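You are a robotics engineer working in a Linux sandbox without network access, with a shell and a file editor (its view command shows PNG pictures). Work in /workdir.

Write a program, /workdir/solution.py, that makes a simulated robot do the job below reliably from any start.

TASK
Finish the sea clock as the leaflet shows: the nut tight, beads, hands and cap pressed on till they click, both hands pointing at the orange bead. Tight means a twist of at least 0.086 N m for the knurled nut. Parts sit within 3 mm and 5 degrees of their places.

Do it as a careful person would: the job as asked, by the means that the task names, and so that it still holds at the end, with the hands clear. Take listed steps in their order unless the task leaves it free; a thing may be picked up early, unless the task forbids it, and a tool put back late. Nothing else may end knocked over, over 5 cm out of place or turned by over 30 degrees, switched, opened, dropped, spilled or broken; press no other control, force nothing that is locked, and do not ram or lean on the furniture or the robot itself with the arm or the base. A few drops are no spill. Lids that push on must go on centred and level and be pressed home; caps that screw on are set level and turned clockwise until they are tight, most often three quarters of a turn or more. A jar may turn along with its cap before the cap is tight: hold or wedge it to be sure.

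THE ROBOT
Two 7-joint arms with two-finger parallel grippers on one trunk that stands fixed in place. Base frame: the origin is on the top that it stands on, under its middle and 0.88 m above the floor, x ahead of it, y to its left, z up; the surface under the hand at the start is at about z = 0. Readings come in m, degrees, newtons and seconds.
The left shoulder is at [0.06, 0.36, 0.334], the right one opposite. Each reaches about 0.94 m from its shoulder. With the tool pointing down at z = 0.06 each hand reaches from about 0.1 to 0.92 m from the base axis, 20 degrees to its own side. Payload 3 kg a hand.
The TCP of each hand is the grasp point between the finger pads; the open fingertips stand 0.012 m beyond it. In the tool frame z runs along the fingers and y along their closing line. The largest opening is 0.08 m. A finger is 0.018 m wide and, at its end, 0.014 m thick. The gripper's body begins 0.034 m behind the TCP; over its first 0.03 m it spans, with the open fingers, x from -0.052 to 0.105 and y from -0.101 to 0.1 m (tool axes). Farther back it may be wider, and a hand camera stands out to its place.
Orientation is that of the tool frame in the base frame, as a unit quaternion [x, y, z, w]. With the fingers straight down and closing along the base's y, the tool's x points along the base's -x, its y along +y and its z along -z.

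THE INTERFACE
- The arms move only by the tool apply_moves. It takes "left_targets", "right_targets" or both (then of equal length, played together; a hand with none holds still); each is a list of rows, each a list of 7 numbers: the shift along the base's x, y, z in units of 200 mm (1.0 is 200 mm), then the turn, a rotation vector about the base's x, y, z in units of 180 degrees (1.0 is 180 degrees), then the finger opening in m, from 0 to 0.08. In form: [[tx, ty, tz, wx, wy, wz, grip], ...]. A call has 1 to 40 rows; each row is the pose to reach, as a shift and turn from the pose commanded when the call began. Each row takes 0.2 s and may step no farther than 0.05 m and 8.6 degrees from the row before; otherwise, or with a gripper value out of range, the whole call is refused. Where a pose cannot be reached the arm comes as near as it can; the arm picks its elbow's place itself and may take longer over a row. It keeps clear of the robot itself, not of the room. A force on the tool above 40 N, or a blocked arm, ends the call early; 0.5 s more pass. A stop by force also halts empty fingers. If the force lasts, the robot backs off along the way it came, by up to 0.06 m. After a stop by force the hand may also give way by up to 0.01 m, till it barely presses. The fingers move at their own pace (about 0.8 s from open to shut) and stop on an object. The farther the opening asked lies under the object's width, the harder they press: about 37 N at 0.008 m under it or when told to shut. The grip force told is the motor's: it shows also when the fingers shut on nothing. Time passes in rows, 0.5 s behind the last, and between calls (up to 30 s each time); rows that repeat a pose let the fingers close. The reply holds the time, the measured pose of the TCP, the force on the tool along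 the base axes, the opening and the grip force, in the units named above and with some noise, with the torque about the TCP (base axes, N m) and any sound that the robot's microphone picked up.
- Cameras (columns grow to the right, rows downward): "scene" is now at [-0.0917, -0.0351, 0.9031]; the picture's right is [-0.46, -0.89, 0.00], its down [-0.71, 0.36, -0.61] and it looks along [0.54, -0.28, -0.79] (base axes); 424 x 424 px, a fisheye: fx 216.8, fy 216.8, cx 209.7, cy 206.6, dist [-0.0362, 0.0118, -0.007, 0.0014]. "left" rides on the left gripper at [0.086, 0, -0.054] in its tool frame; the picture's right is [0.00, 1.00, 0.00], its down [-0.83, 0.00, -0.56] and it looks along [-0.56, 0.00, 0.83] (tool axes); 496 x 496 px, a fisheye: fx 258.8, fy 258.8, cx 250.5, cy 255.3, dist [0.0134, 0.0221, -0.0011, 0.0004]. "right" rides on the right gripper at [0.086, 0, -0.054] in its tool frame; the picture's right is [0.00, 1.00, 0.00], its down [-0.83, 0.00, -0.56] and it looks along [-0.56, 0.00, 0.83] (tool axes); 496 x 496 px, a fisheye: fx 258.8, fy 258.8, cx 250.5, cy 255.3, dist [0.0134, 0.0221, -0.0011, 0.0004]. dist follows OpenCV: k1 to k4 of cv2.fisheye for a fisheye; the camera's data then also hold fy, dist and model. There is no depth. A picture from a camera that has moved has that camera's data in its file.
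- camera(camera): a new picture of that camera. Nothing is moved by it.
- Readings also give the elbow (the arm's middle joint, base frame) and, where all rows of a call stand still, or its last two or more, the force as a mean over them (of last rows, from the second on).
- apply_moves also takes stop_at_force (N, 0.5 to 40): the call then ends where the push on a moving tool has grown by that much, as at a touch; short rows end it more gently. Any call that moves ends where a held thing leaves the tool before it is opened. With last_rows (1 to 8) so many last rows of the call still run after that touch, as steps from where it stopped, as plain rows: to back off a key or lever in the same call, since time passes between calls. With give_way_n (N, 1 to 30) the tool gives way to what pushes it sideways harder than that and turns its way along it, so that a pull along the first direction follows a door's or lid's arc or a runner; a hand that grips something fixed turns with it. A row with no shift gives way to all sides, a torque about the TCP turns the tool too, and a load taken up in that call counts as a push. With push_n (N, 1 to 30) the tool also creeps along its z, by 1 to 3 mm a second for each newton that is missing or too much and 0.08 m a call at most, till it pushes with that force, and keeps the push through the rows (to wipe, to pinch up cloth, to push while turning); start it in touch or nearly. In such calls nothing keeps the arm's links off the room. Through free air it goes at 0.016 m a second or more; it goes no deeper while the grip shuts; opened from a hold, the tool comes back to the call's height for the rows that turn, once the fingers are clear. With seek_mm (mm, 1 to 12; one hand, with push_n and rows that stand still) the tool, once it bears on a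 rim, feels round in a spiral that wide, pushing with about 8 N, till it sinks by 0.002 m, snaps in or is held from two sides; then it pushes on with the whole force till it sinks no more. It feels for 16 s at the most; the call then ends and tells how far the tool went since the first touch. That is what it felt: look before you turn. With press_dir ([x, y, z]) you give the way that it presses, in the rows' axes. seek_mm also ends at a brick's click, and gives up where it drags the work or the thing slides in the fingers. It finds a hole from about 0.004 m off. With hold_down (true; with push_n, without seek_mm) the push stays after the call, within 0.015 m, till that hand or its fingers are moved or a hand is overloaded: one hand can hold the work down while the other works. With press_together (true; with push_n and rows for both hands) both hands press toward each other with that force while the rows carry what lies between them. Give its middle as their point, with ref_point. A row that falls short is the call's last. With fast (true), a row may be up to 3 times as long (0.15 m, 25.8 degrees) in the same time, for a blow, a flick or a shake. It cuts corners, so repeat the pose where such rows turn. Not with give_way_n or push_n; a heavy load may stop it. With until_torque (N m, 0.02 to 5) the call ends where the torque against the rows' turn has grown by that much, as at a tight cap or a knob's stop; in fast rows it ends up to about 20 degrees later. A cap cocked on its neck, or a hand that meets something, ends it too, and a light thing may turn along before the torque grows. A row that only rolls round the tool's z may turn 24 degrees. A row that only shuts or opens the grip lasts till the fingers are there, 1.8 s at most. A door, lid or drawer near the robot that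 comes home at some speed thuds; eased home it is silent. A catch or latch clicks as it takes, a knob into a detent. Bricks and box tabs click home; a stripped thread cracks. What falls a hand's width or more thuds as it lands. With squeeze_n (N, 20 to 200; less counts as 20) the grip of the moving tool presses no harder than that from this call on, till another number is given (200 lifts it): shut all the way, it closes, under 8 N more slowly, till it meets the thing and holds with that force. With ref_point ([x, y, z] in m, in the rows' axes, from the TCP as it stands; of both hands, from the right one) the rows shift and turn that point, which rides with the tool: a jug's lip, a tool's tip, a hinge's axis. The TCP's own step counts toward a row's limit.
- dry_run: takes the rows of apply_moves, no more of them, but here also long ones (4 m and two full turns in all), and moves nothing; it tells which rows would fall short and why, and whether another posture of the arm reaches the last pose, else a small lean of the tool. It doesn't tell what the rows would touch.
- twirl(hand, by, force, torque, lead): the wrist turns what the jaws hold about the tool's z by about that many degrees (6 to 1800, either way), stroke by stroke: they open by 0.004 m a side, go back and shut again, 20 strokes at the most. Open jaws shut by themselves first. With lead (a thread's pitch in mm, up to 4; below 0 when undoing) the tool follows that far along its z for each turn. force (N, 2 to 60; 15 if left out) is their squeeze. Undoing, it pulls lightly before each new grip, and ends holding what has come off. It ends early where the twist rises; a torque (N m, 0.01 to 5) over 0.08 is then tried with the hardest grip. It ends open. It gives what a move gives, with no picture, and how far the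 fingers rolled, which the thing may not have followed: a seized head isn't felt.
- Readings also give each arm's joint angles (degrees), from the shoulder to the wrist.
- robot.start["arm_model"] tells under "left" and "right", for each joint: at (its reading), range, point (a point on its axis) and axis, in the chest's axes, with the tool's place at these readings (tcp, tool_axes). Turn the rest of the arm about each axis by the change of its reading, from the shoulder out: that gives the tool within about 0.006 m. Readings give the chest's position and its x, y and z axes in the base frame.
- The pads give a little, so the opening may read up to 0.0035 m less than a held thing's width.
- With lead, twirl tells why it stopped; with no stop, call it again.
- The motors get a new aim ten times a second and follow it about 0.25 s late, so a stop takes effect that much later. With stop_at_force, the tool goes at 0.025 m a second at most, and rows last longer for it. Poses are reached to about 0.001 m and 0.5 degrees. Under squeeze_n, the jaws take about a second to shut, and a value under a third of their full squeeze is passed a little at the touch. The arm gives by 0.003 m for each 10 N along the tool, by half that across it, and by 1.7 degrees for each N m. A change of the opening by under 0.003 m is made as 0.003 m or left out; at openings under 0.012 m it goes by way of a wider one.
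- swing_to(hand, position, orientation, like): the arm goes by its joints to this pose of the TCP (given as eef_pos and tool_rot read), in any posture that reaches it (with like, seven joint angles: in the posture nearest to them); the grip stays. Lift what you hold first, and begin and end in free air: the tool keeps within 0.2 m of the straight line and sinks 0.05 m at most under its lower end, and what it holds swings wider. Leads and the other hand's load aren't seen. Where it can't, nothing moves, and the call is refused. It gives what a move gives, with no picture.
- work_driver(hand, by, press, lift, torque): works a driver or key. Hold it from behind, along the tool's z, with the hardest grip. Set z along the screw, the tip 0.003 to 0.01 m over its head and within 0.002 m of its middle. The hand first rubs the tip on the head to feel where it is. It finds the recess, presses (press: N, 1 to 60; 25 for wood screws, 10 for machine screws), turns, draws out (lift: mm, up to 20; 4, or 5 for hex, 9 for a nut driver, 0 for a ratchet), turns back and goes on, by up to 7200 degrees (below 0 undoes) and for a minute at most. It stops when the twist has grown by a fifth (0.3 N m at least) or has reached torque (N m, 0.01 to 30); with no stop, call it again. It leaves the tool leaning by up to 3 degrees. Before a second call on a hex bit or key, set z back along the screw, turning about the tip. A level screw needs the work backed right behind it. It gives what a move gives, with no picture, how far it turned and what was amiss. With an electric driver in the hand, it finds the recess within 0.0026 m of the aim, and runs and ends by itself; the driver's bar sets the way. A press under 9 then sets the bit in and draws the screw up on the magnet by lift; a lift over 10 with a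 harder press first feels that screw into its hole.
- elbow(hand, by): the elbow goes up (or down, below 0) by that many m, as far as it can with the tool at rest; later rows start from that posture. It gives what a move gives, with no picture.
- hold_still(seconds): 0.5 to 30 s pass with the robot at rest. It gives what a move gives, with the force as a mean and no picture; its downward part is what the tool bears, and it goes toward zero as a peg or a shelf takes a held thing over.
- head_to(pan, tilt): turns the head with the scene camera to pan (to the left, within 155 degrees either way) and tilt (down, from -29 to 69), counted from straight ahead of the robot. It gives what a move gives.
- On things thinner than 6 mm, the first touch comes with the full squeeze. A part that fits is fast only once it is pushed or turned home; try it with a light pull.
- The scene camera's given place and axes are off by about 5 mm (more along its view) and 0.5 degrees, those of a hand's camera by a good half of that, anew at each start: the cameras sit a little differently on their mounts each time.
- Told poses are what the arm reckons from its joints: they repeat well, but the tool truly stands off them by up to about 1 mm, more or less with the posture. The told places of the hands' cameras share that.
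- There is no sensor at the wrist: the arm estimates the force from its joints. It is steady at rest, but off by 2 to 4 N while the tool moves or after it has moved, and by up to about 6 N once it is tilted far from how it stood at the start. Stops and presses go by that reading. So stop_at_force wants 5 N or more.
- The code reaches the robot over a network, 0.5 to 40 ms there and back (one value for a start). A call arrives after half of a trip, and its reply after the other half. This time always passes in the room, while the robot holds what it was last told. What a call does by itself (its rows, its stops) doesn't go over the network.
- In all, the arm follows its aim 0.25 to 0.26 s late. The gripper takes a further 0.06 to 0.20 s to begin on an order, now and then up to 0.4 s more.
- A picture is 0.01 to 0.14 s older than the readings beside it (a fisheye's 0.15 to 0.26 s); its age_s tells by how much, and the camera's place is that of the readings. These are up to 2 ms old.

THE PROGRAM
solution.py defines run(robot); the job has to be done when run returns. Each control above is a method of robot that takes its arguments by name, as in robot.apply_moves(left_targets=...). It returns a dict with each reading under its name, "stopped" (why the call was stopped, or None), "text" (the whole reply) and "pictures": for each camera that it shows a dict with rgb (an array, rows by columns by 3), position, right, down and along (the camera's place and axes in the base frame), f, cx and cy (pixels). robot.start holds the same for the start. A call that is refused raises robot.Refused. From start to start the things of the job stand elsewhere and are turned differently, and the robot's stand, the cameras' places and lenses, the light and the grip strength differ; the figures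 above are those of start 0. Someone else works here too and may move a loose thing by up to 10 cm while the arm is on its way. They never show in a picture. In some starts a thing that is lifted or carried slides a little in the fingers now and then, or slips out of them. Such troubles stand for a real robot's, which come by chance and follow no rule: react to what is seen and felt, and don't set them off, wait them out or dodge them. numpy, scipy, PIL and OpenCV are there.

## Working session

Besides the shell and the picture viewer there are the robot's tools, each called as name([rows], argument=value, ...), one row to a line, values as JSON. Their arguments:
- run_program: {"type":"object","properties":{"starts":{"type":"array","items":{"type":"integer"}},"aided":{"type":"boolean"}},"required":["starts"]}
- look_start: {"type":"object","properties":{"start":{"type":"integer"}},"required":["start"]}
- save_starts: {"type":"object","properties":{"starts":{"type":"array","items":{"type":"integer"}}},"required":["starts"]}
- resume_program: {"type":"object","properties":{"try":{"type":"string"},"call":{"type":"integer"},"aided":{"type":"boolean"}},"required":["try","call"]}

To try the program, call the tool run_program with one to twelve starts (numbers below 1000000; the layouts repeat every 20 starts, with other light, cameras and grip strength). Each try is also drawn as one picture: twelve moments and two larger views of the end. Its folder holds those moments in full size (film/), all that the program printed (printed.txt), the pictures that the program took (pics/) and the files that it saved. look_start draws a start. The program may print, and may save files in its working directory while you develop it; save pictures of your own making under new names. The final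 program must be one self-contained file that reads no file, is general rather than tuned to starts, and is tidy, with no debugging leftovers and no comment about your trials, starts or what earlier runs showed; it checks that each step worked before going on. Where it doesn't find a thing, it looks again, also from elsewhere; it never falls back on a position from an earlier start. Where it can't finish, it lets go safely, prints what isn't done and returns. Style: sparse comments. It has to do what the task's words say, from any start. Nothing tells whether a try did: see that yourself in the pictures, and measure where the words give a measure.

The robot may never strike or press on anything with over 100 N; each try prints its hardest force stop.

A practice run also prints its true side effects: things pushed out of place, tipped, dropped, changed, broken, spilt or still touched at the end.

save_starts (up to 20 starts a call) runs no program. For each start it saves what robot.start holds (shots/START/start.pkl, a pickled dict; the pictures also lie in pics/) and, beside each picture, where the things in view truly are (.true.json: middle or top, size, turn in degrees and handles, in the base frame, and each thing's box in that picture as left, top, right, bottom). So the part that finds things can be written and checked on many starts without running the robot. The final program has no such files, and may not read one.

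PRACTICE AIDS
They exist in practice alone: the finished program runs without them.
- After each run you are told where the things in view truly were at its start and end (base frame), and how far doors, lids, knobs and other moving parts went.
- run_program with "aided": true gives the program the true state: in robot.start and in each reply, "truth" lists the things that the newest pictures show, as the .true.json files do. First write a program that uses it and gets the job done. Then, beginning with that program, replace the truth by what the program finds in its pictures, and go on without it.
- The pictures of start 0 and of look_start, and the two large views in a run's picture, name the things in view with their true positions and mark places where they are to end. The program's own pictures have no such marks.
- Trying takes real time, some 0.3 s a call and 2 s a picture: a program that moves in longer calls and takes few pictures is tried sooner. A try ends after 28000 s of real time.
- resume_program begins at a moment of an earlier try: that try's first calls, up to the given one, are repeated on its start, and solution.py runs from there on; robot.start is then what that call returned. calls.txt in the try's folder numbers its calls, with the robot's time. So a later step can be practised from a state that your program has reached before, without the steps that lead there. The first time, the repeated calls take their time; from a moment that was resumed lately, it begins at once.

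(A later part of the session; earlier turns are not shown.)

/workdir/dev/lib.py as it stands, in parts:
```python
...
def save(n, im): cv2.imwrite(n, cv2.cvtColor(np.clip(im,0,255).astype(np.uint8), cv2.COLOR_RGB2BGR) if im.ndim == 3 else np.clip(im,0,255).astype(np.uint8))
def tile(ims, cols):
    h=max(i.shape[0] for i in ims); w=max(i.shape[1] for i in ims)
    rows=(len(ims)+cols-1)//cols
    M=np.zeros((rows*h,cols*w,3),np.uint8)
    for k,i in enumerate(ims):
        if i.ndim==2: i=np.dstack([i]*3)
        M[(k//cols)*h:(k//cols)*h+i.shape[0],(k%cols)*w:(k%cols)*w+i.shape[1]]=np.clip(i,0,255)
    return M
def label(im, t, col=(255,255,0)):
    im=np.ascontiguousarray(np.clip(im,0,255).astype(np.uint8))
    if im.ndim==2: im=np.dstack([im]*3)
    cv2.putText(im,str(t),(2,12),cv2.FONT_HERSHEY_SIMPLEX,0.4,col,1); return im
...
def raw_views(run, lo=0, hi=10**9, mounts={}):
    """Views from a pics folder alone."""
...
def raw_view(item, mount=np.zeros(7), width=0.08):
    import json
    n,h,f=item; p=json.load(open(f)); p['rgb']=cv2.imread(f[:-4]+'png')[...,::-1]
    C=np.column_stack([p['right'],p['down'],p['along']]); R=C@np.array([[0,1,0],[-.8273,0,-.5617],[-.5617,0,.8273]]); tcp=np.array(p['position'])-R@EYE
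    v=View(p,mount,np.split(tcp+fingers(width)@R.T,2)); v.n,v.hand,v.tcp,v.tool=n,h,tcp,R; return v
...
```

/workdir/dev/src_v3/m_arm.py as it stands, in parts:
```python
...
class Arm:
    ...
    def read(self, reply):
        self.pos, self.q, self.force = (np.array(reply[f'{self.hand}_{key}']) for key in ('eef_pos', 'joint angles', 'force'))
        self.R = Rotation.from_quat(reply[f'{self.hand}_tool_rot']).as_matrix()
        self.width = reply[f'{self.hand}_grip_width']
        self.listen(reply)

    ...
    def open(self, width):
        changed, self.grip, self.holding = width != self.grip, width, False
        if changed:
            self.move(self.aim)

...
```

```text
truly, at the end (base frame, m): clock face middle [0.238, 0.001, 0.041], turned -97.0 degrees; knurled nut middle [0.238, 0.001, 0.042], turned 173.0 degrees; short hand middle [0.257, -0.002, 0.052], turned -98.0 degrees; long hand middle [0.269, -0.003, 0.062], turned -97.0 degrees; spindle cap middle [0.238, 0.001, 0.073], turned -179.0 degrees; orange hour bead middle [0.304, -0.007, 0.041], turned -69.0 degrees; white hour bead middle [0.23, -0.064, 0.041], turned -28.0 degrees; white hour bead middle [0.173, 0.009, 0.041], turned 64.0 degrees; white hour bead middle [0.246, 0.067, 0.041], turned -108.0 degrees; ink bottle middle [0.565, -0.397, 0.578], turned -108.0 degrees; ink bottle middle [0.568, -0.35, 0.578], turned -110.0 degrees; ink bottle middle [0.569, -0.303, 0.578], turned -58.0 degrees; ink bottle middle [0.567, -0.445, 0.578], turned -112.0 degrees; ink bottle middle [0.567, -0.252, 0.578], turned -100.0 degrees; resin stirrer head middle [0.396, 0.45, 0.299], slid to 0.0 (shut 0.0, open 0.11); resin stirrer paddle middle [0.348, 0.45, 0.184], turned to 0.0 degrees (shut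 0.0, open 360.0)
truly, parts that move: resin stirrer head slides from 0 (shut) to 110 (open) mm: 0 at the start, 0 to 0 on the way, 0 at the end; resin stirrer paddle turns from 0 (shut) to 360 (open) degrees: 0 at the start, 0 to 0 on the way, 0 at the end; paint shaker rubber cup slides from 0 (shut) to 4 (open) mm: -0 at the start, -0 to -0 on the way, -0 at the end; resin bench first stack first drawer slides from 0 (shut) to 380 (open) mm: 0 at the start, 0 to 0 on the way, 0 at the end; resin stirrer power switch turns from 0 (shut) to 40 (open) degrees: -0 at the start, -0 to -0 on the way, -0 at the end; ultraviolet lamp tray slides from 0 (shut) to 130 (open) mm: 0 at the start, 0 to 0 on the way, 0 at the end; ultraviolet lamp start button slides from 0 (shut) to 3 (open) mm: -0 at the start, -0 to -0 on the way, -0 at the end; resin bench first stack second drawer slides from 0 (shut) to 380 (open) mm: 0 at the start, 0 to 0 on the way, 0 at the end
The clock is finished.

start 506: the program ran to its end; ended at 914 s after 495 calls; force stops 0; side effects: none; picture: runs/066_start506/film.png
truly, at the start (base frame, m): clock face middle [0.217, -0.003, 0.041], turned -72.0 degrees; washer middle [0.353, 0.125, 0.019], turned -90.0 degrees; knurled nut middle [0.277, 0.143, 0.014], turned 123.0 degrees; short hand middle [0.323, -0.145, 0.014], turned -47.0 degrees; long hand middle [0.328, -0.195, 0.014], turned -90.0 degrees; spindle cap middle [0.173, -0.284, 0.006], turned -87.0 degrees; orange hour bead middle [0.353, 0.245, 0.015], turned -90.0 degrees; white hour bead middle [0.373, 0.167, 0.015], turned -109.0 degrees; white hour bead middle [0.227, 0.263, 0.015], turned -77.0 degrees; white hour bead middle [0.228, 0.167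, 0.015], turned -33.0 degrees; resin stirrer head middle [0.396, 0.45, 0.299], slid to 0.0 (shut 0.0, open 0.11); resin stirrer paddle middle [0.348, 0.45, 0.184], turned to 0.0 degrees (shut 0.0, open 360.0); resin stirrer plug middle [0.673, 0.35, 0.24], turned -90.0 degrees; sea clock leaflet middle [0.514, -0.067, 0.133], turned -89.0 degrees; ink bottle middle [0.567, -0.252, 0.578], turned -100.0 degrees; paint shaker plug middle [0.673, 0.15, 0.24], turned -90.0 degrees
truly, at the end (base frame, m): clock face middle [0.22, -0.006, 0.041], turned -73.0 degrees; knurled nut middle [0.22, -0.006, 0.042], turned 146.0 degrees; short hand middle [0.238, 0.0, 0.052], turned -72.0 degrees; long hand middle [0.249, 0.004, 0.062], turned -72.0 degrees; spindle cap middle [0.22, -0.006, 0.073], turned -177.0 degrees; orange hour bead middle [0.283, 0.014, 0.041], turned -174.0 degrees; white hour bead middle [0.2, 0.057, 0.041], turned 32.0 degrees; white hour bead middle [0.157, -0.026, 0.041], turned -92.0 degrees; white hour bead middle [0.24, -0.069, 0.041], turned -34.0 degrees; ink bottle middle [0.568, -0.35, 0.578], turned -110.0 degrees; ink bottle middle [0.565, -0.397, 0.578], turned -108.0 degrees; ink bottle middle [0.569, -0.304, 0.578], turned -58.0 degrees; ink bottle middle [0.567, -0.445, 0.578], turned -112.0 degrees; ink bottle middle [0.567, -0.252, 0.578], turned -100.0 degrees; ink bottle middle [0.566, -0.493, 0.578], turned -91.0 degrees; resin stirrer head middle [0.396, 0.45, 0.299], slid to 0.0 (shut 0.0, open 0.11)
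truly, parts that move: resin stirrer head slides from 0 (shut) to 110 (open) mm: 0 at the start, 0 to 0 on the way, 0 at the end; resin stirrer paddle turns from 0 (shut) to 360 (open) degrees: 0 at the start, 0 to 0 on the way, 0 at the end; paint shaker rubber cup slides from 0 (shut) to 4 (open) mm: -0 at the start, -0 to -0 on the way, -0 at the end; resin bench first stack first drawer slides from 0 (shut) to 380 (open) mm: 0 at the start, 0 to 0 on the way, 0 at the end; resin stirrer power switch turns from 0 (shut) to 40 (open) degrees: -0 at the start, -0 to -0 on the way, -0 at the end; ultraviolet lamp tray slides from 0 (shut) to 130 (open) mm: 0 at the start, 0 to 0 on the way, 0 at the end; ultraviolet lamp start button slides from 0 (shut) to 3 (open) mm: -0 at the start, -0 to -0 on the way, -0 at the end
cap: the fingers shut on nothing
The clock is finished.

start 508: the program ran to its end; ended at 1008 s after 568 calls; force stops 0; side effects: none; picture: runs/066_start508/film.png
truly, at the start (base frame, m): clock face middle [0.282, -0.018, 0.041], turned 77.0 degrees; washer middle [0.353, 0.125, 0.019], turned -90.0 degrees; knurled nut middle [0.297, 0.125, 0.014], turned -90.0 degrees; short hand middle [0.2, -0.156, 0.014], turned -102.0 degrees; long hand middle [0.269, -0.185, 0.014], turned 5.0 degrees; spindle cap middle [0.211, -0.279, 0.015], turned -61.0 degrees; orange hour bead middle [0.353, 0.245, 0.015], turned -90.0 degrees; white hour bead middle [0.345, 0.21, 0.015], turned 155.0 degrees; white hour bead middle [0.249, 0.316, 0.007], turned -7.0 degrees; white hour bead middle [0.211, 0.192, 0.015], turned 47.0 degrees; paint shaker rubber cup middle [0.453, 0.23, 0.082], slid to -0.0 (shut 0.0, open 0.004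); resin stirrer head middle [0.396, 0.45, 0.299], slid to 0.0 (shut 0.0, open 0.11); sea clock leaflet middle [0.497, -0.07, 0.133], turned -90.0 degrees; resin stirrer paddle middle [0.348, 0.45, 0.184], turned to 0.0 degrees (shut 0.0, open 360.0); paint shaker middle [0.453, 0.23, 0.035], turned -90.0 degrees; resin stirrer power switch middle [0.399, 0.398, 0.035], turned to -0.0 degrees (shut 0.0, open 40.0)
truly, at the end (base frame, m): clock face middle [0.276, -0.015, 0.041], turned 72.0 degrees; knurled nut middle [0.276, -0.015, 0.042], turned -52.0 degrees; short hand middle [0.258, -0.009, 0.052], turned 73.0 degrees; long hand middle [0.246, -0.005, 0.062], turned 72.0 degrees; spindle cap middle [0.276, -0.015, 0.073], turned 69.0 degrees; orange hour bead middle [0.213, 0.005, 0.041], turned -76.0 degrees; white hour bead middle [0.296, 0.048, 0.041], turned -130.0 degrees; white hour bead middle [0.256, -0.078, 0.041], turned 58.0 degrees; white hour bead middle [0.339, -0.035, 0.041], turned 84.0 degrees; ink bottle middle [0.565, -0.397, 0.578], turned -108.0 degrees; ink bottle middle [0.568, -0.35, 0.578], turned -110.0 degrees; ink bottle middle [0.569, -0.303, 0.578], turned -58.0 degrees; ink bottle middle [0.567, -0.445, 0.578], turned -112.0 degrees; ink bottle middle [0.567, -0.252, 0.578], turned -100.0 degrees; resin stirrer head middle [0.396, 0.45, 0.299], slid to 0.0 (shut 0.0, open 0.11); resin stirrer paddle middle [0.348, 0.45, 0.184], turned to 0.0 degrees (shut 0.0, open 360.0)
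truly, parts that move: paint shaker rubber cup slides from 0 (shut) to 4 (open) mm: -0 at the start, -0 to -0 on the way, -0 at the end; resin stirrer head slides from 0 (shut) to 110 (open) mm: 0 at the start, 0 to 0 on the way, 0 at the end; resin stirrer paddle turns from 0 (shut) to 360 (open) degrees: 0 at the start, 0 to 0 on the way, 0 at the end; resin stirrer power switch turns from 0 (shut) to 40 (open) degrees: -0 at the start, -0 to -0 on the way, -0 at the end; resin bench first stack first drawer slides from 0 (shut) to 380 (open) mm: 0 at the start, 0 to 0 on the way, 0 at the end; ultraviolet lamp tray slides from 0 (shut) to 130 (open) mm: 0 at the start, 0 to 0 on the way, 0 at the end; ultraviolet lamp start button slides from 0 (shut) to 3 (open) mm: -0 at the start, -0 to -0 on the way, -0 at the end
long hand: it slipped out of the fingers
cap: it slipped out of the fingers
The clock is finished.

start 510: the program ran to its end; ended at 1998 s after 1059 calls; force stops 0; side effects: none; picture: runs/066_start510/film.png
truly, at the start (base frame, m): clock face middle [0.257, 0.307, 0.041], turned 93.0 degrees; washer middle [0.353, 0.425, 0.019], turned -90.0 degrees; knurled nut middle [0.297, 0.425, 0.014], turned -90.0 degrees; short hand middle [0.202, 0.153, 0.014], turned -67.0 degrees; long hand middle [0.291, 0.103, 0.014], turned 151.0 degrees; spindle cap middle [0.222, 0.051, 0.015], turned 11.0 degrees; orange hour bead middle [0.368, 0.559, 0.015], turned 77.0 degrees; white hour bead middle [0.34, 0.508, 0.015], turned 34.0 degrees; white hour bead middle [0.171, 0.57, 0.007], turned 126.0 degrees; white hour bead middle [0.279, 0.512, 0.015], turned 64.0 degrees; paint shaker rubber cup middle [0.453, 0.53,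 0.082], slid to -0.0 (shut 0.0, open 0.004); ink bottle middle [0.567, 0.048, 0.578], turned -100.0 degrees; resin stirrer head middle [0.397, 0.75, 0.299], slid to 0.0 (shut 0.0, open 0.11); paint shaker plug middle [0.673, 0.45, 0.24], turned -90.0 degrees; sea clock leaflet middle [0.517, 0.227, 0.133], turned -88.0 degrees; ink bottle middle [0.569, -0.004, 0.578], turned -58.0 degrees
truly, at the end (base frame, m): clock face middle [0.254, 0.303, 0.041], turned 95.0 degrees; knurled nut middle [0.254, 0.303, 0.042], turned 153.0 degrees; short hand middle [0.235, 0.301, 0.052], turned 97.0 degrees; long hand middle [0.223, 0.301, 0.062], turned 93.0 degrees; spindle cap middle [0.254, 0.303, 0.073], turned -165.0 degrees; orange hour bead middle [0.188, 0.297, 0.041], turned -13.0 degrees; white hour bead middle [0.248, 0.369, 0.041], turned -120.0 degrees; white hour bead middle [0.26, 0.237, 0.041], turned -15.0 degrees; white hour bead middle [0.32, 0.309, 0.041], turned -125.0 degrees; ink bottle middle [0.566, -0.193, 0.578], turned -91.0 degrees; ink bottle middle [0.567, -0.145, 0.578], turned -112.0 degrees; ink bottle middle [0.565, -0.097, 0.578], turned -108.0 degrees; ink bottle middle [0.568, -0.05, 0.578], turned -110.0 degrees; ink bottle middle [0.567, 0.048, 0.578], turned -100.0 degrees; ink bottle middle [0.569, -0.004, 0.578], turned -58.0 degrees
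truly, parts that move: paint shaker rubber cup slides from 0 (shut) to 4 (open) mm: -0 at the start, -0 to -0 on the way, -0 at the end; resin stirrer head slides from 0 (shut) to 110 (open) mm: 0 at the start, 0 to 0 on the way, 0 at the end; ultraviolet lamp start button slides from 0 (shut) to 3 (open) mm: -0 at the start, -0 to -0 on the way, -0 at the end; ultraviolet lamp tray slides from 0 (shut) to 130 (open) mm: 0 at the start, 0 to 0 on the way, 0 at the end; resin stirrer power switch turns from 0 (shut) to 40 (open) degrees: -0 at the start, -0 to -0 on the way, -0 at the end; resin stirrer paddle turns from 0 (shut) to 360 (open) degrees: 0 at the start, 0 to 0 on the way, 0 at the end; resin bench first stack first drawer slides from 0 (shut) to 380 (open) mm: 0 at the start, 0 to 0 on the way, 0 at the end
nut: the arm does not get there
orange bead at 12 o'clock: it is no longer there
white bead at 6 o'clock: it slipped out of the fingers
white bead at 6 o'clock: it slipped out of the fingers
short hand: it slipped out of the fingers
The clock is finished.

start 511: the program ran to its end; ended at 818 s after 497 calls; force stops 0; side effects: none; picture: runs/066_start511/film.png
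truly, at the start (base frame, m): clock face middle [0.249, 0.002, 0.041], turned -83.0 degrees; washer middle [0.353, 0.125, 0.019], turned -90.0 degrees; knurled nut middle [0.297, 0.125, 0.014], turned -90.0 degrees; short hand middle [0.19, -0.143, 0.018], turned -108.0 degrees; long hand middle [0.319, -0.191, 0.014], turned 38.0 degrees; spindle cap middle [0.21, -0.226, 0.015], turned -72.0 degrees; orange hour bead middle [0.361, 0.293, 0.007], turned 164.0 degrees; white hour bead middle [0.347, 0.165, 0.015], turned 33.0 degrees; white hour bead middle [0.225, 0.222, 0.015], turned -169.0 degrees; white hour bead middle [0.259, 0.206, 0.015], turned 37.0 degrees; resin stirrer head middle [0.396, 0.45, 0.299], slid to 0.0 (shut 0.0, open 0.11); resin stirrer paddle middle [0.348, 0.45, 0.184], turned to 0.0 degrees (shut 0.0, open 360.0); resin stirrer plug middle [0.673, 0.35, 0.24], turned -90.0 degrees; ink bottle middle [0.567, -0.252, 0.578], turned -100.0 degrees; sea clock leaflet middle [0.505, -0.081, 0.133], turned -90.0 degrees; ink bottle middle [0.569, -0.304, 0.578], turned -58.0 degrees
truly, at the end (base frame, m): clock face middle [0.251, 0.0, 0.041], turned -87.0 degrees; washer middle [0.25, -0.001, 0.036], turned -106.0 degrees; knurled nut middle [0.251, 0.0, 0.042], turned -114.0 degrees; short hand middle [0.27, 0.001, 0.052], turned -86.0 degrees; long hand middle [0.282, 0.001, 0.062], turned -87.0 degrees; spindle cap middle [0.251, 0.0, 0.073], turned 28.0 degrees; orange hour bead middle [0.317, 0.003, 0.041], turned -71.0 degrees; white hour bead middle [0.247, 0.066, 0.041], turned 148.0 degrees; white hour bead middle [0.185, -0.004, 0.041], turned 149.0 degrees; white hour bead middle [0.254, -0.066, 0.041], turned -128.0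 degrees; ink bottle middle [0.565, -0.397, 0.578], turned -108.0 degrees; ink bottle middle [0.568, -0.35, 0.578], turned -110.0 degrees; ink bottle middle [0.569, -0.304, 0.578], turned -58.0 degrees; ink bottle middle [0.567, -0.445, 0.578], turned -112.0 degrees; ink bottle middle [0.567, -0.252, 0.578], turned -100.0 degrees; resin stirrer head middle [0.396, 0.45, 0.299], slid to 0.0 (shut 0.0, open 0.11)
truly, parts that move: resin stirrer head slides from 0 (shut) to 110 (open) mm: 0 at the start, 0 to 0 on the way, 0 at the end; resin stirrer paddle turns from 0 (shut) to 360 (open) degrees: 0 at the start, 0 to 0 on the way, 0 at the end; paint shaker rubber cup slides from 0 (shut) to 4 (open) mm: -0 at the start, -0 to -0 on the way, -0 at the end; resin bench first stack first drawer slides from 0 (shut) to 380 (open) mm: 0 at the start, 0 to 0 on the way, 0 at the end; resin stirrer power switch turns from 0 (shut) to 40 (open) degrees: -0 at the start, -0 to -0 on the way, -0 at the end; ultraviolet lamp tray slides from 0 (shut) to 130 (open) mm: 0 at the start, 0 to 0 on the way, 0 at the end; ultraviolet lamp start button slides from 0 (shut) to 3 (open) mm: -0 at the start, -0 to -0 on the way, -0 at the end
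orange bead at 12 o'clock: it slipped out of the fingers
The clock is finished.

start 512: the program ran to its end; ended at 767 s after 431 calls; force stops 0; side effects: none; picture: runs/066_start512/film.png
truly, at the start (base frame, m): clock face middle [0.289, 0.04, 0.041], turned -90.0 degrees; washer middle [0.353, 0.175, 0.019], turned -90.0 degrees; knurled nut middle [0.303, 0.211, 0.014], turned 101.0 degrees; short hand middle [0.297, -0.123, 0.014], turned -66.0 degrees; long hand middle [0.321, -0.197, 0.014], turned -102.0 degrees; spindle cap middle [0.261, -0.247, 0.015], turned -171.0 degrees; orange hour bead middle [0.317, 0.365, 0.007], turned -2.0 degrees; white hour bead middle [0.328, 0.268, 0.015], turned -178.0 degrees; white hour bead middle [0.236, 0.319, 0.015], turned 125.0 degrees; white hour bead middle [0.256, 0.263, 0.015], turned -126.0 degrees; resin stirrer head middle [0.396, 0.5, 0.299], slid to 0.0 (shut 0.0, open 0.11); resin stirrer paddle middle [0.348, 0.5, 0.184], turned to 0.0 degrees (shut 0.0, open 360.0); sea clock leaflet middle [0.511, -0.031, 0.133], turned -91.0 degrees; paint shaker plug middle [0.673, 0.2, 0.24], turned -90.0 degrees; paint shaker rubber cup middle [0.453, 0.28, 0.082], slid to -0.0 (shut 0.0, open 0.004); resin stirrer plug middle [0.673, 0.4, 0.24], turned -90.0 degrees
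truly, at the end (base frame, m): clock face middle [0.291, 0.037, 0.041], turned -90.0 degrees; knurled nut middle [0.291, 0.037, 0.042], turned 90.0 degrees; short hand middle [0.31, 0.037, 0.052], turned -90.0 degrees; long hand middle [0.322, 0.037, 0.062], turned -90.0 degrees; spindle cap middle [0.291, 0.037, 0.073], turned -122.0 degrees; orange hour bead middle [0.357, 0.037, 0.041], turned -101.0 degrees; white hour bead middle [0.29, -0.029, 0.041], turned 152.0 degrees; white hour bead middle [0.291, 0.103, 0.041], turned -36.0 degrees; white hour bead middle [0.225, 0.037, 0.041], turned 105.0 degrees; ink bottle middle [0.565, -0.347, 0.578], turned -108.0 degrees; ink bottle middle [0.567, -0.395, 0.578], turned -112.0 degrees; ink bottle middle [0.568, -0.3, 0.578], turned -110.0 degrees; ink bottle middle [0.567, -0.443, 0.578], turned -91.0 degrees; ink bottle middle [0.569, -0.253, 0.578], turned -58.0 degrees; ink bottle middle [0.567, -0.202, 0.578], turned -100.0 degrees; resin stirrer head middle [0.396, 0.5, 0.299], slid to 0.0 (shut 0.0, open 0.11)
truly, parts that move: resin stirrer head slides from 0 (shut) to 110 (open) mm: 0 at the start, 0 to 0 on the way, 0 at the end; resin stirrer paddle turns from 0 (shut) to 360 (open) degrees: 0 at the start, 0 to 0 on the way, 0 at the end; paint shaker rubber cup slides from 0 (shut) to 4 (open) mm: -0 at the start, -0 to -0 on the way, -0 at the end; resin stirrer power switch turns from 0 (shut) to 40 (open) degrees: -0 at the start, -0 to -0 on the way, -0 at the end; ultraviolet lamp tray slides from 0 (shut) to 130 (open) mm: 0 at the start, 0 to 0 on the way, 0 at the end; ultraviolet lamp start button slides from 0 (shut) to 3 (open) mm: -0 at the start, -0 to -0 on the way, -0 at the end
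The clock is finished.

start 513: the program ran to its end; ended at 763 s after 427 calls; force stops 0; side effects: none; picture: runs/066_start513/film.png
truly, at the start (base frame, m): clock face middle [0.289, -0.01, 0.041], turned -90.0 degrees; washer middle [0.353, 0.125, 0.019], turned -90.0 degrees; knurled nut middle [0.297, 0.125, 0.014], turned -90.0 degrees; short hand middle [0.293, -0.134, 0.014], turned -134.0 degrees; long hand middle [0.29, -0.25, 0.014], turned 102.0 degrees; spindle cap middle [0.201, -0.279, 0.015], turned -37.0 degrees; orange hour bead middle [0.342, 0.276, 0.015], turned -77.0 degrees; white hour bead middle [0.373, 0.208, 0.015], turned 89.0 degrees; white hour bead middle [0.273, 0.249, 0.015], turned 11.0 degrees; white hour bead middle [0.241, 0.165, 0.015], turned 35.0 degrees; resin stirrer head middle [0.396, 0.45, 0.299], slid to 0.0 (shut 0.0, open 0.11); resin stirrer paddle middle [0.348, 0.45, 0.184], turned to 0.0 degrees (shut 0.0, open 360.0); sea clock leaflet middle [0.513, -0.065, 0.133], turned -91.0 degrees; paint shaker rubber cup middle [0.453, 0.23, 0.082], slid to -0.0 (shut 0.0, open 0.004); resin stirrer power switch middle [0.399, 0.398, 0.035], turned to -0.0 degrees (shut 0.0, open 40.0); ink bottle middle [0.567, -0.252, 0.578], turned -100.0 degrees
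truly, at the end (base frame, m): clock face middle [0.286, -0.006, 0.041], turned -91.0 degrees; knurled nut middle [0.286, -0.006, 0.042], turned -107.0 degrees; short hand middle [0.305, -0.006, 0.052], turned -91.0 degrees; long hand middle [0.317, -0.006, 0.062], turned -91.0 degrees; spindle cap middle [0.286, -0.006, 0.073], turned 121.0 degrees; orange hour bead middle [0.352, -0.007, 0.041], turned -86.0 degrees; white hour bead middle [0.22, -0.004, 0.041], turned -110.0 degrees; white hour bead middle [0.287, 0.06, 0.041], turned -127.0 degrees; white hour bead middle [0.284, -0.072, 0.041], turned -40.0 degrees; ink bottle middle [0.565, -0.397, 0.578], turned -108.0 degrees; ink bottle middle [0.568, -0.35, 0.578], turned -110.0 degrees; ink bottle middle [0.569, -0.304, 0.578], turned -58.0 degrees; ink bottle middle [0.567, -0.445, 0.578], turned -112.0 degrees; ink bottle middle [0.567, -0.252, 0.578], turned -100.0 degrees; resin stirrer head middle [0.396, 0.45, 0.299], slid to 0.0 (shut 0.0, open 0.11); resin stirrer paddle middle [0.348, 0.45, 0.184], turned to 0.0 degrees (shut 0.0, open 360.0)
truly, parts that move: resin stirrer head slides from 0 (shut) to 110 (open) mm: 0 at the start, 0 to 0 on the way, 0 at the end; resin stirrer paddle turns from 0 (shut) to 360 (open) degrees: 0 at the start, 0 to 0 on the way, 0 at the end; paint shaker rubber cup slides from 0 (shut) to 4 (open) mm: -0 at the start, -0 to -0 on the way, -0 at the end; resin stirrer power switch turns from 0 (shut) to 40 (open) degrees: -0 at the start, -0 to -0 on the way, -0 at the end; resin bench first stack first drawer slides from 0 (shut) to 380 (open) mm: 0 at the start, 0 to 0 on the way, 0 at the end; ultraviolet lamp tray slides from 0 (shut) to 130 (open) mm: 0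 at the start, 0 to 0 on the way, 0 at the end; ultraviolet lamp start button slides from 0 (shut) to 3 (open) mm: -0 at the start, -0 to -0 on the way, -0 at the end
The clock is finished.

start 516: the program ran to its end; ended at 1091 s after 605 calls; force stops 0; side effects: none; picture: runs/066_start516/film.png
truly, at the start (base frame, m): clock face middle [0.289, -0.01, 0.041], turned -90.0 degrees; washer middle [0.353, 0.125, 0.019], turned -90.0 degrees; knurled nut middle [0.276, 0.155, 0.014], turned -55.0 degrees; short hand middle [0.216, -0.178, 0.014], turned 136.0 degrees; long hand middle [0.319, -0.208, 0.014], turned -95.0 degrees; spindle cap middle [0.281, -0.266, 0.015], turned 151.0 degrees; orange hour bead middle [0.372, 0.234, 0.015], turned 163.0 degrees; white hour bead middle [0.334, 0.177, 0.015], turned 76.0 degrees; white hour bead middle [0.21, 0.27, 0.015], turned 96.0 degrees; white hour bead middle [0.17, 0.225, 0.007], turned 83.0 degrees; resin stirrer head middle [0.396, 0.45, 0.299], slid to 0.0 (shut 0.0, open 0.11); sea clock leaflet middle [0.514, -0.071, 0.133], turned -87.0 degrees; resin stirrer paddle middle [0.348, 0.45, 0.184], turned to 0.0 degrees (shut 0.0, open 360.0); resin stirrer plug middle [0.673, 0.35, 0.24], turned -90.0 degrees; paint shaker rubber cup middle [0.453, 0.23, 0.082], slid to -0.0 (shut 0.0, open 0.004); paint shaker plug middle [0.673, 0.15, 0.24], turned -90.0 degrees
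truly, at the end (base frame, m): clock face middle [0.29, -0.011, 0.041], turned -90.0 degrees; knurled nut middle [0.29, -0.011, 0.042], turned -30.0 degrees; short hand middle [0.309, -0.011, 0.052], turned -91.0 degrees; long hand middle [0.321, -0.011, 0.062], turned -91.0 degrees; spindle cap middle [0.29, -0.011, 0.073], turned 56.0 degrees; orange hour bead middle [0.356, -0.011, 0.041], turned 168.0 degrees; white hour bead middle [0.224, -0.01, 0.041], turned -155.0 degrees; white hour bead middle [0.289, -0.077, 0.041], turned -124.0 degrees; white hour bead middle [0.29, 0.055, 0.041], turned 172.0 degrees; ink bottle middle [0.568, -0.35, 0.578], turned -110.0 degrees; ink bottle middle [0.565, -0.397, 0.578], turned -108.0 degrees; ink bottle middle [0.569, -0.303, 0.578], turned -58.0 degrees; ink bottle middle [0.567, -0.445, 0.578], turned -112.0 degrees; ink bottle middle [0.567, -0.252, 0.578], turned -100.0 degrees; resin stirrer head middle [0.396, 0.45, 0.299], slid to 0.0 (shut 0.0, open 0.11); resin stirrer paddle middle [0.348, 0.45, 0.184], turned to 0.0 degrees (shut 0.0, open 360.0)
truly, parts that move: resin stirrer head slides from 0 (shut) to 110 (open) mm: 0 at the start, 0 to 0 on the way, 0 at the end; resin stirrer paddle turns from 0 (shut) to 360 (open) degrees: 0 at the start, 0 to 0 on the way, 0 at the end; paint shaker rubber cup slides from 0 (shut) to 4 (open) mm: -0 at the start, -0 to -0 on the way, -0 at the end; resin bench first stack first drawer slides from 0 (shut) to 380 (open) mm: 0 at the start, 0 to 0 on the way, 0 at the end; ultraviolet lamp tray slides from 0 (shut) to 130 (open) mm: 0 at the start, 0 to 0 on the way, 0 at the end; ultraviolet lamp start button slides from 0 (shut) to 3 (open) mm: -0 at the start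, -0 to -0 on the way, -0 at the end; resin stirrer power switch turns from 0 (shut) to 40 (open) degrees: -0 at the start, -0 to -0 on the way, -0 at the end
white bead at 9 o'clock: it slipped out of the fingers
The clock is finished.

start 519: the program ran to its end; ended at 750 s after 423 calls; force stops 0; side effects: none; picture: runs/066_start519/film.png
truly, at the start (base frame, m): clock face middle [0.181, 0.001, 0.041], turned -12.0 degrees; washer middle [0.324, 0.137, 0.019], turned -90.0 degrees; knurled nut middle [0.242, 0.132, 0.014], turned -177.0 degrees; short hand middle [0.254, -0.121, 0.014], turned -90.0 degrees; long hand middle [0.297, -0.183, 0.014], turned -90.0 degrees; spindle cap middle [0.232, -0.2, 0.015], turned -96.0 degrees; orange hour bead middle [0.325, 0.257, 0.015], turned -90.0 degrees; white hour bead middle [0.327, 0.219, 0.015], turned -36.0 degrees; white hour bead middle [0.203, 0.285, 0.015], turned 8.0 degrees; white hour bead middle [0.191, 0.232, 0.015], turned 147.0 degrees; resin stirrer head middle [0.396, 0.45, 0.299], slid to 0.0 (shut 0.0, open 0.11); resin stirrer paddle middle [0.348, 0.45, 0.184], turned to 0.0 degrees (shut 0.0, open 360.0); paint shaker plug middle [0.673, 0.15, 0.24], turned -90.0 degrees; sea clock leaflet middle [0.533, -0.056, 0.133], turned -89.0 degrees; resin stirrer plug middle [0.673, 0.35, 0.24], turned -90.0 degrees; resin stirrer middle [0.383, 0.45, 0.185], turned -90.0 degrees
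truly, at the end (base frame, m): clock face middle [0.213, -0.002, 0.041], turned -6.0 degrees; knurled nut middle [0.213, -0.002, 0.042], turned 177.0 degrees; short hand middle [0.215, 0.017, 0.052], turned -6.0 degrees; long hand middle [0.216, 0.029, 0.062], turned -6.0 degrees; spindle cap middle [0.213, -0.002, 0.073], turned -81.0 degrees; orange hour bead middle [0.219, 0.064, 0.041], turned -158.0 degrees; white hour bead middle [0.147, 0.005, 0.041], turned 124.0 degrees; white hour bead middle [0.279, -0.008, 0.041], turned 170.0 degrees; white hour bead middle [0.206, -0.067, 0.041], turned -79.0 degrees; ink bottle middle [0.565, -0.397, 0.578], turned -108.0 degrees; ink bottle middle [0.568, -0.35, 0.578], turned -110.0 degrees; ink bottle middle [0.569, -0.304, 0.578], turned -58.0 degrees; ink bottle middle [0.567, -0.252, 0.578], turned -100.0 degrees; ink bottle middle [0.566, -0.493, 0.578], turned -91.0 degrees; resin stirrer head middle [0.396, 0.45, 0.299], slid to 0.0 (shut 0.0, open 0.11); resin stirrer paddle middle [0.348, 0.45, 0.184], turned to 0.0 degrees (shut 0.0, open 360.0)
truly, parts that move: resin stirrer head slides from 0 (shut) to 110 (open) mm: 0 at the start, 0 to 0 on the way, 0 at the end; resin stirrer paddle turns from 0 (shut) to 360 (open) degrees: 0 at the start, 0 to 0 on the way, 0 at the end; paint shaker rubber cup slides from 0 (shut) to 4 (open) mm: -0 at the start, -0 to -0 on the way, -0 at the end; resin bench first stack first drawer slides from 0 (shut) to 380 (open) mm: 0 at the start, 0 to 0 on the way, 0 at the end; ultraviolet lamp tray slides from 0 (shut) to 130 (open) mm: 0 at the start, 0 to 0 on the way, 0 at the end; ultraviolet lamp start button slides from 0 (shut) to 3 (open) mm: -0 at the start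, -0 to -0 on the way, -0 at the end; resin stirrer power switch turns from 0 (shut) to 40 (open) degrees: -0 at the start, -0 to -0 on the way, -0 at the end
The clock is finished.
```

```bash
cd /workdir && cat dev/ends.py && python dev/ends.py 066
```

```text
exec(open('dev/lib.py').read())
import json,re
SH={9:-0.05,10:0.3,17:0.05,3:0.05,12:0.05}
side=int(sys.argv[1]); ims=[]
for s in range(20):
    runs=[r for r in sorted(glob.glob('runs/0[4-6]*_start*')) if int(re.search(r'start(\d+)',r)[1])%20==s and len(glob.glob(r+'/pics/*'))>60]
    sh=SH.get(s,0); best=None; cy=0.4*side-0.02*(side<0)+sh
    for r in runs[-3:]:
        for it in raw_views(os.path.basename(r),1,400):
            j=json.load(open(it[2])); e=np.array(j['position'])
            if flat_distance(e,[0.22,cy-0.07*side])<0.14 and e[2]>0.15:
                v=raw_view(it); cov=v.shows(grid(np.array([0.29,cy,0]),0.2,0.14,0.02)).mean()-0.8*flat_distance(e,[0.25,cy-0.04*side])
                if best is None or cov>best[0]: best=(cov,v)
    if best is None: ims.append(np.zeros((401,241,3))); continue
    im=np.ascontiguousarray(np.clip(ortho(best[1],[0.29,cy,0.0],0.2,0.12,0.001)*1.2,0,255).astype(np.uint8))
    for y in ((0.38,0.42) if side>0 else (-0.305,-0.36)): c=int((cy-sh+0.12-y)*1000); cv2.line(im,(c,0),(c,400),(255,0,255),1)
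    for x in ((0.275,) if side>0 else (0.32,0.28)): cv2.line(im,(0,int((0.49-x)*1000)),(280,int((0.49-x)*1000)),(255,0,255),1)
    ims.append(label(im,f'{s} eye {best[1].eye[0]:.2f} {best[1].eye[1]-sh:.2f}'))
save(sys.argv[2],tile(ims,7))Traceback (most recent call last):
  File "/workdir/dev/ends.py", line 19, in <module>
    save(sys.argv[2],tile(ims,7))
         ~~~~~~~~^^^
IndexError: list index out of range
```

```bash
cd /workdir && ls runs/066_start510/film | tail -4 && cat > dev/last.py <<'E'
exec(open('/workdir/dev/lib.py').read())
ims=[]
for d in sorted(glob.glob('/workdir/runs/%s_*'%sys.argv[1])):
    R=raw_views(os.path.basename(d)); v=raw_view(R[-1])
    c=spot=None
    ims.append(label(cv2.resize(v.rgb[::-1,::-1],(380,380),interpolation=cv2.INTER_AREA),os.path.basename(d)))
save('/tmp/a.png',tile(ims,4))
E
python dev/last.py 066
```

```text
08_1218s.png
09_1441s.png
10_1772s.png
11_1998s.png
```

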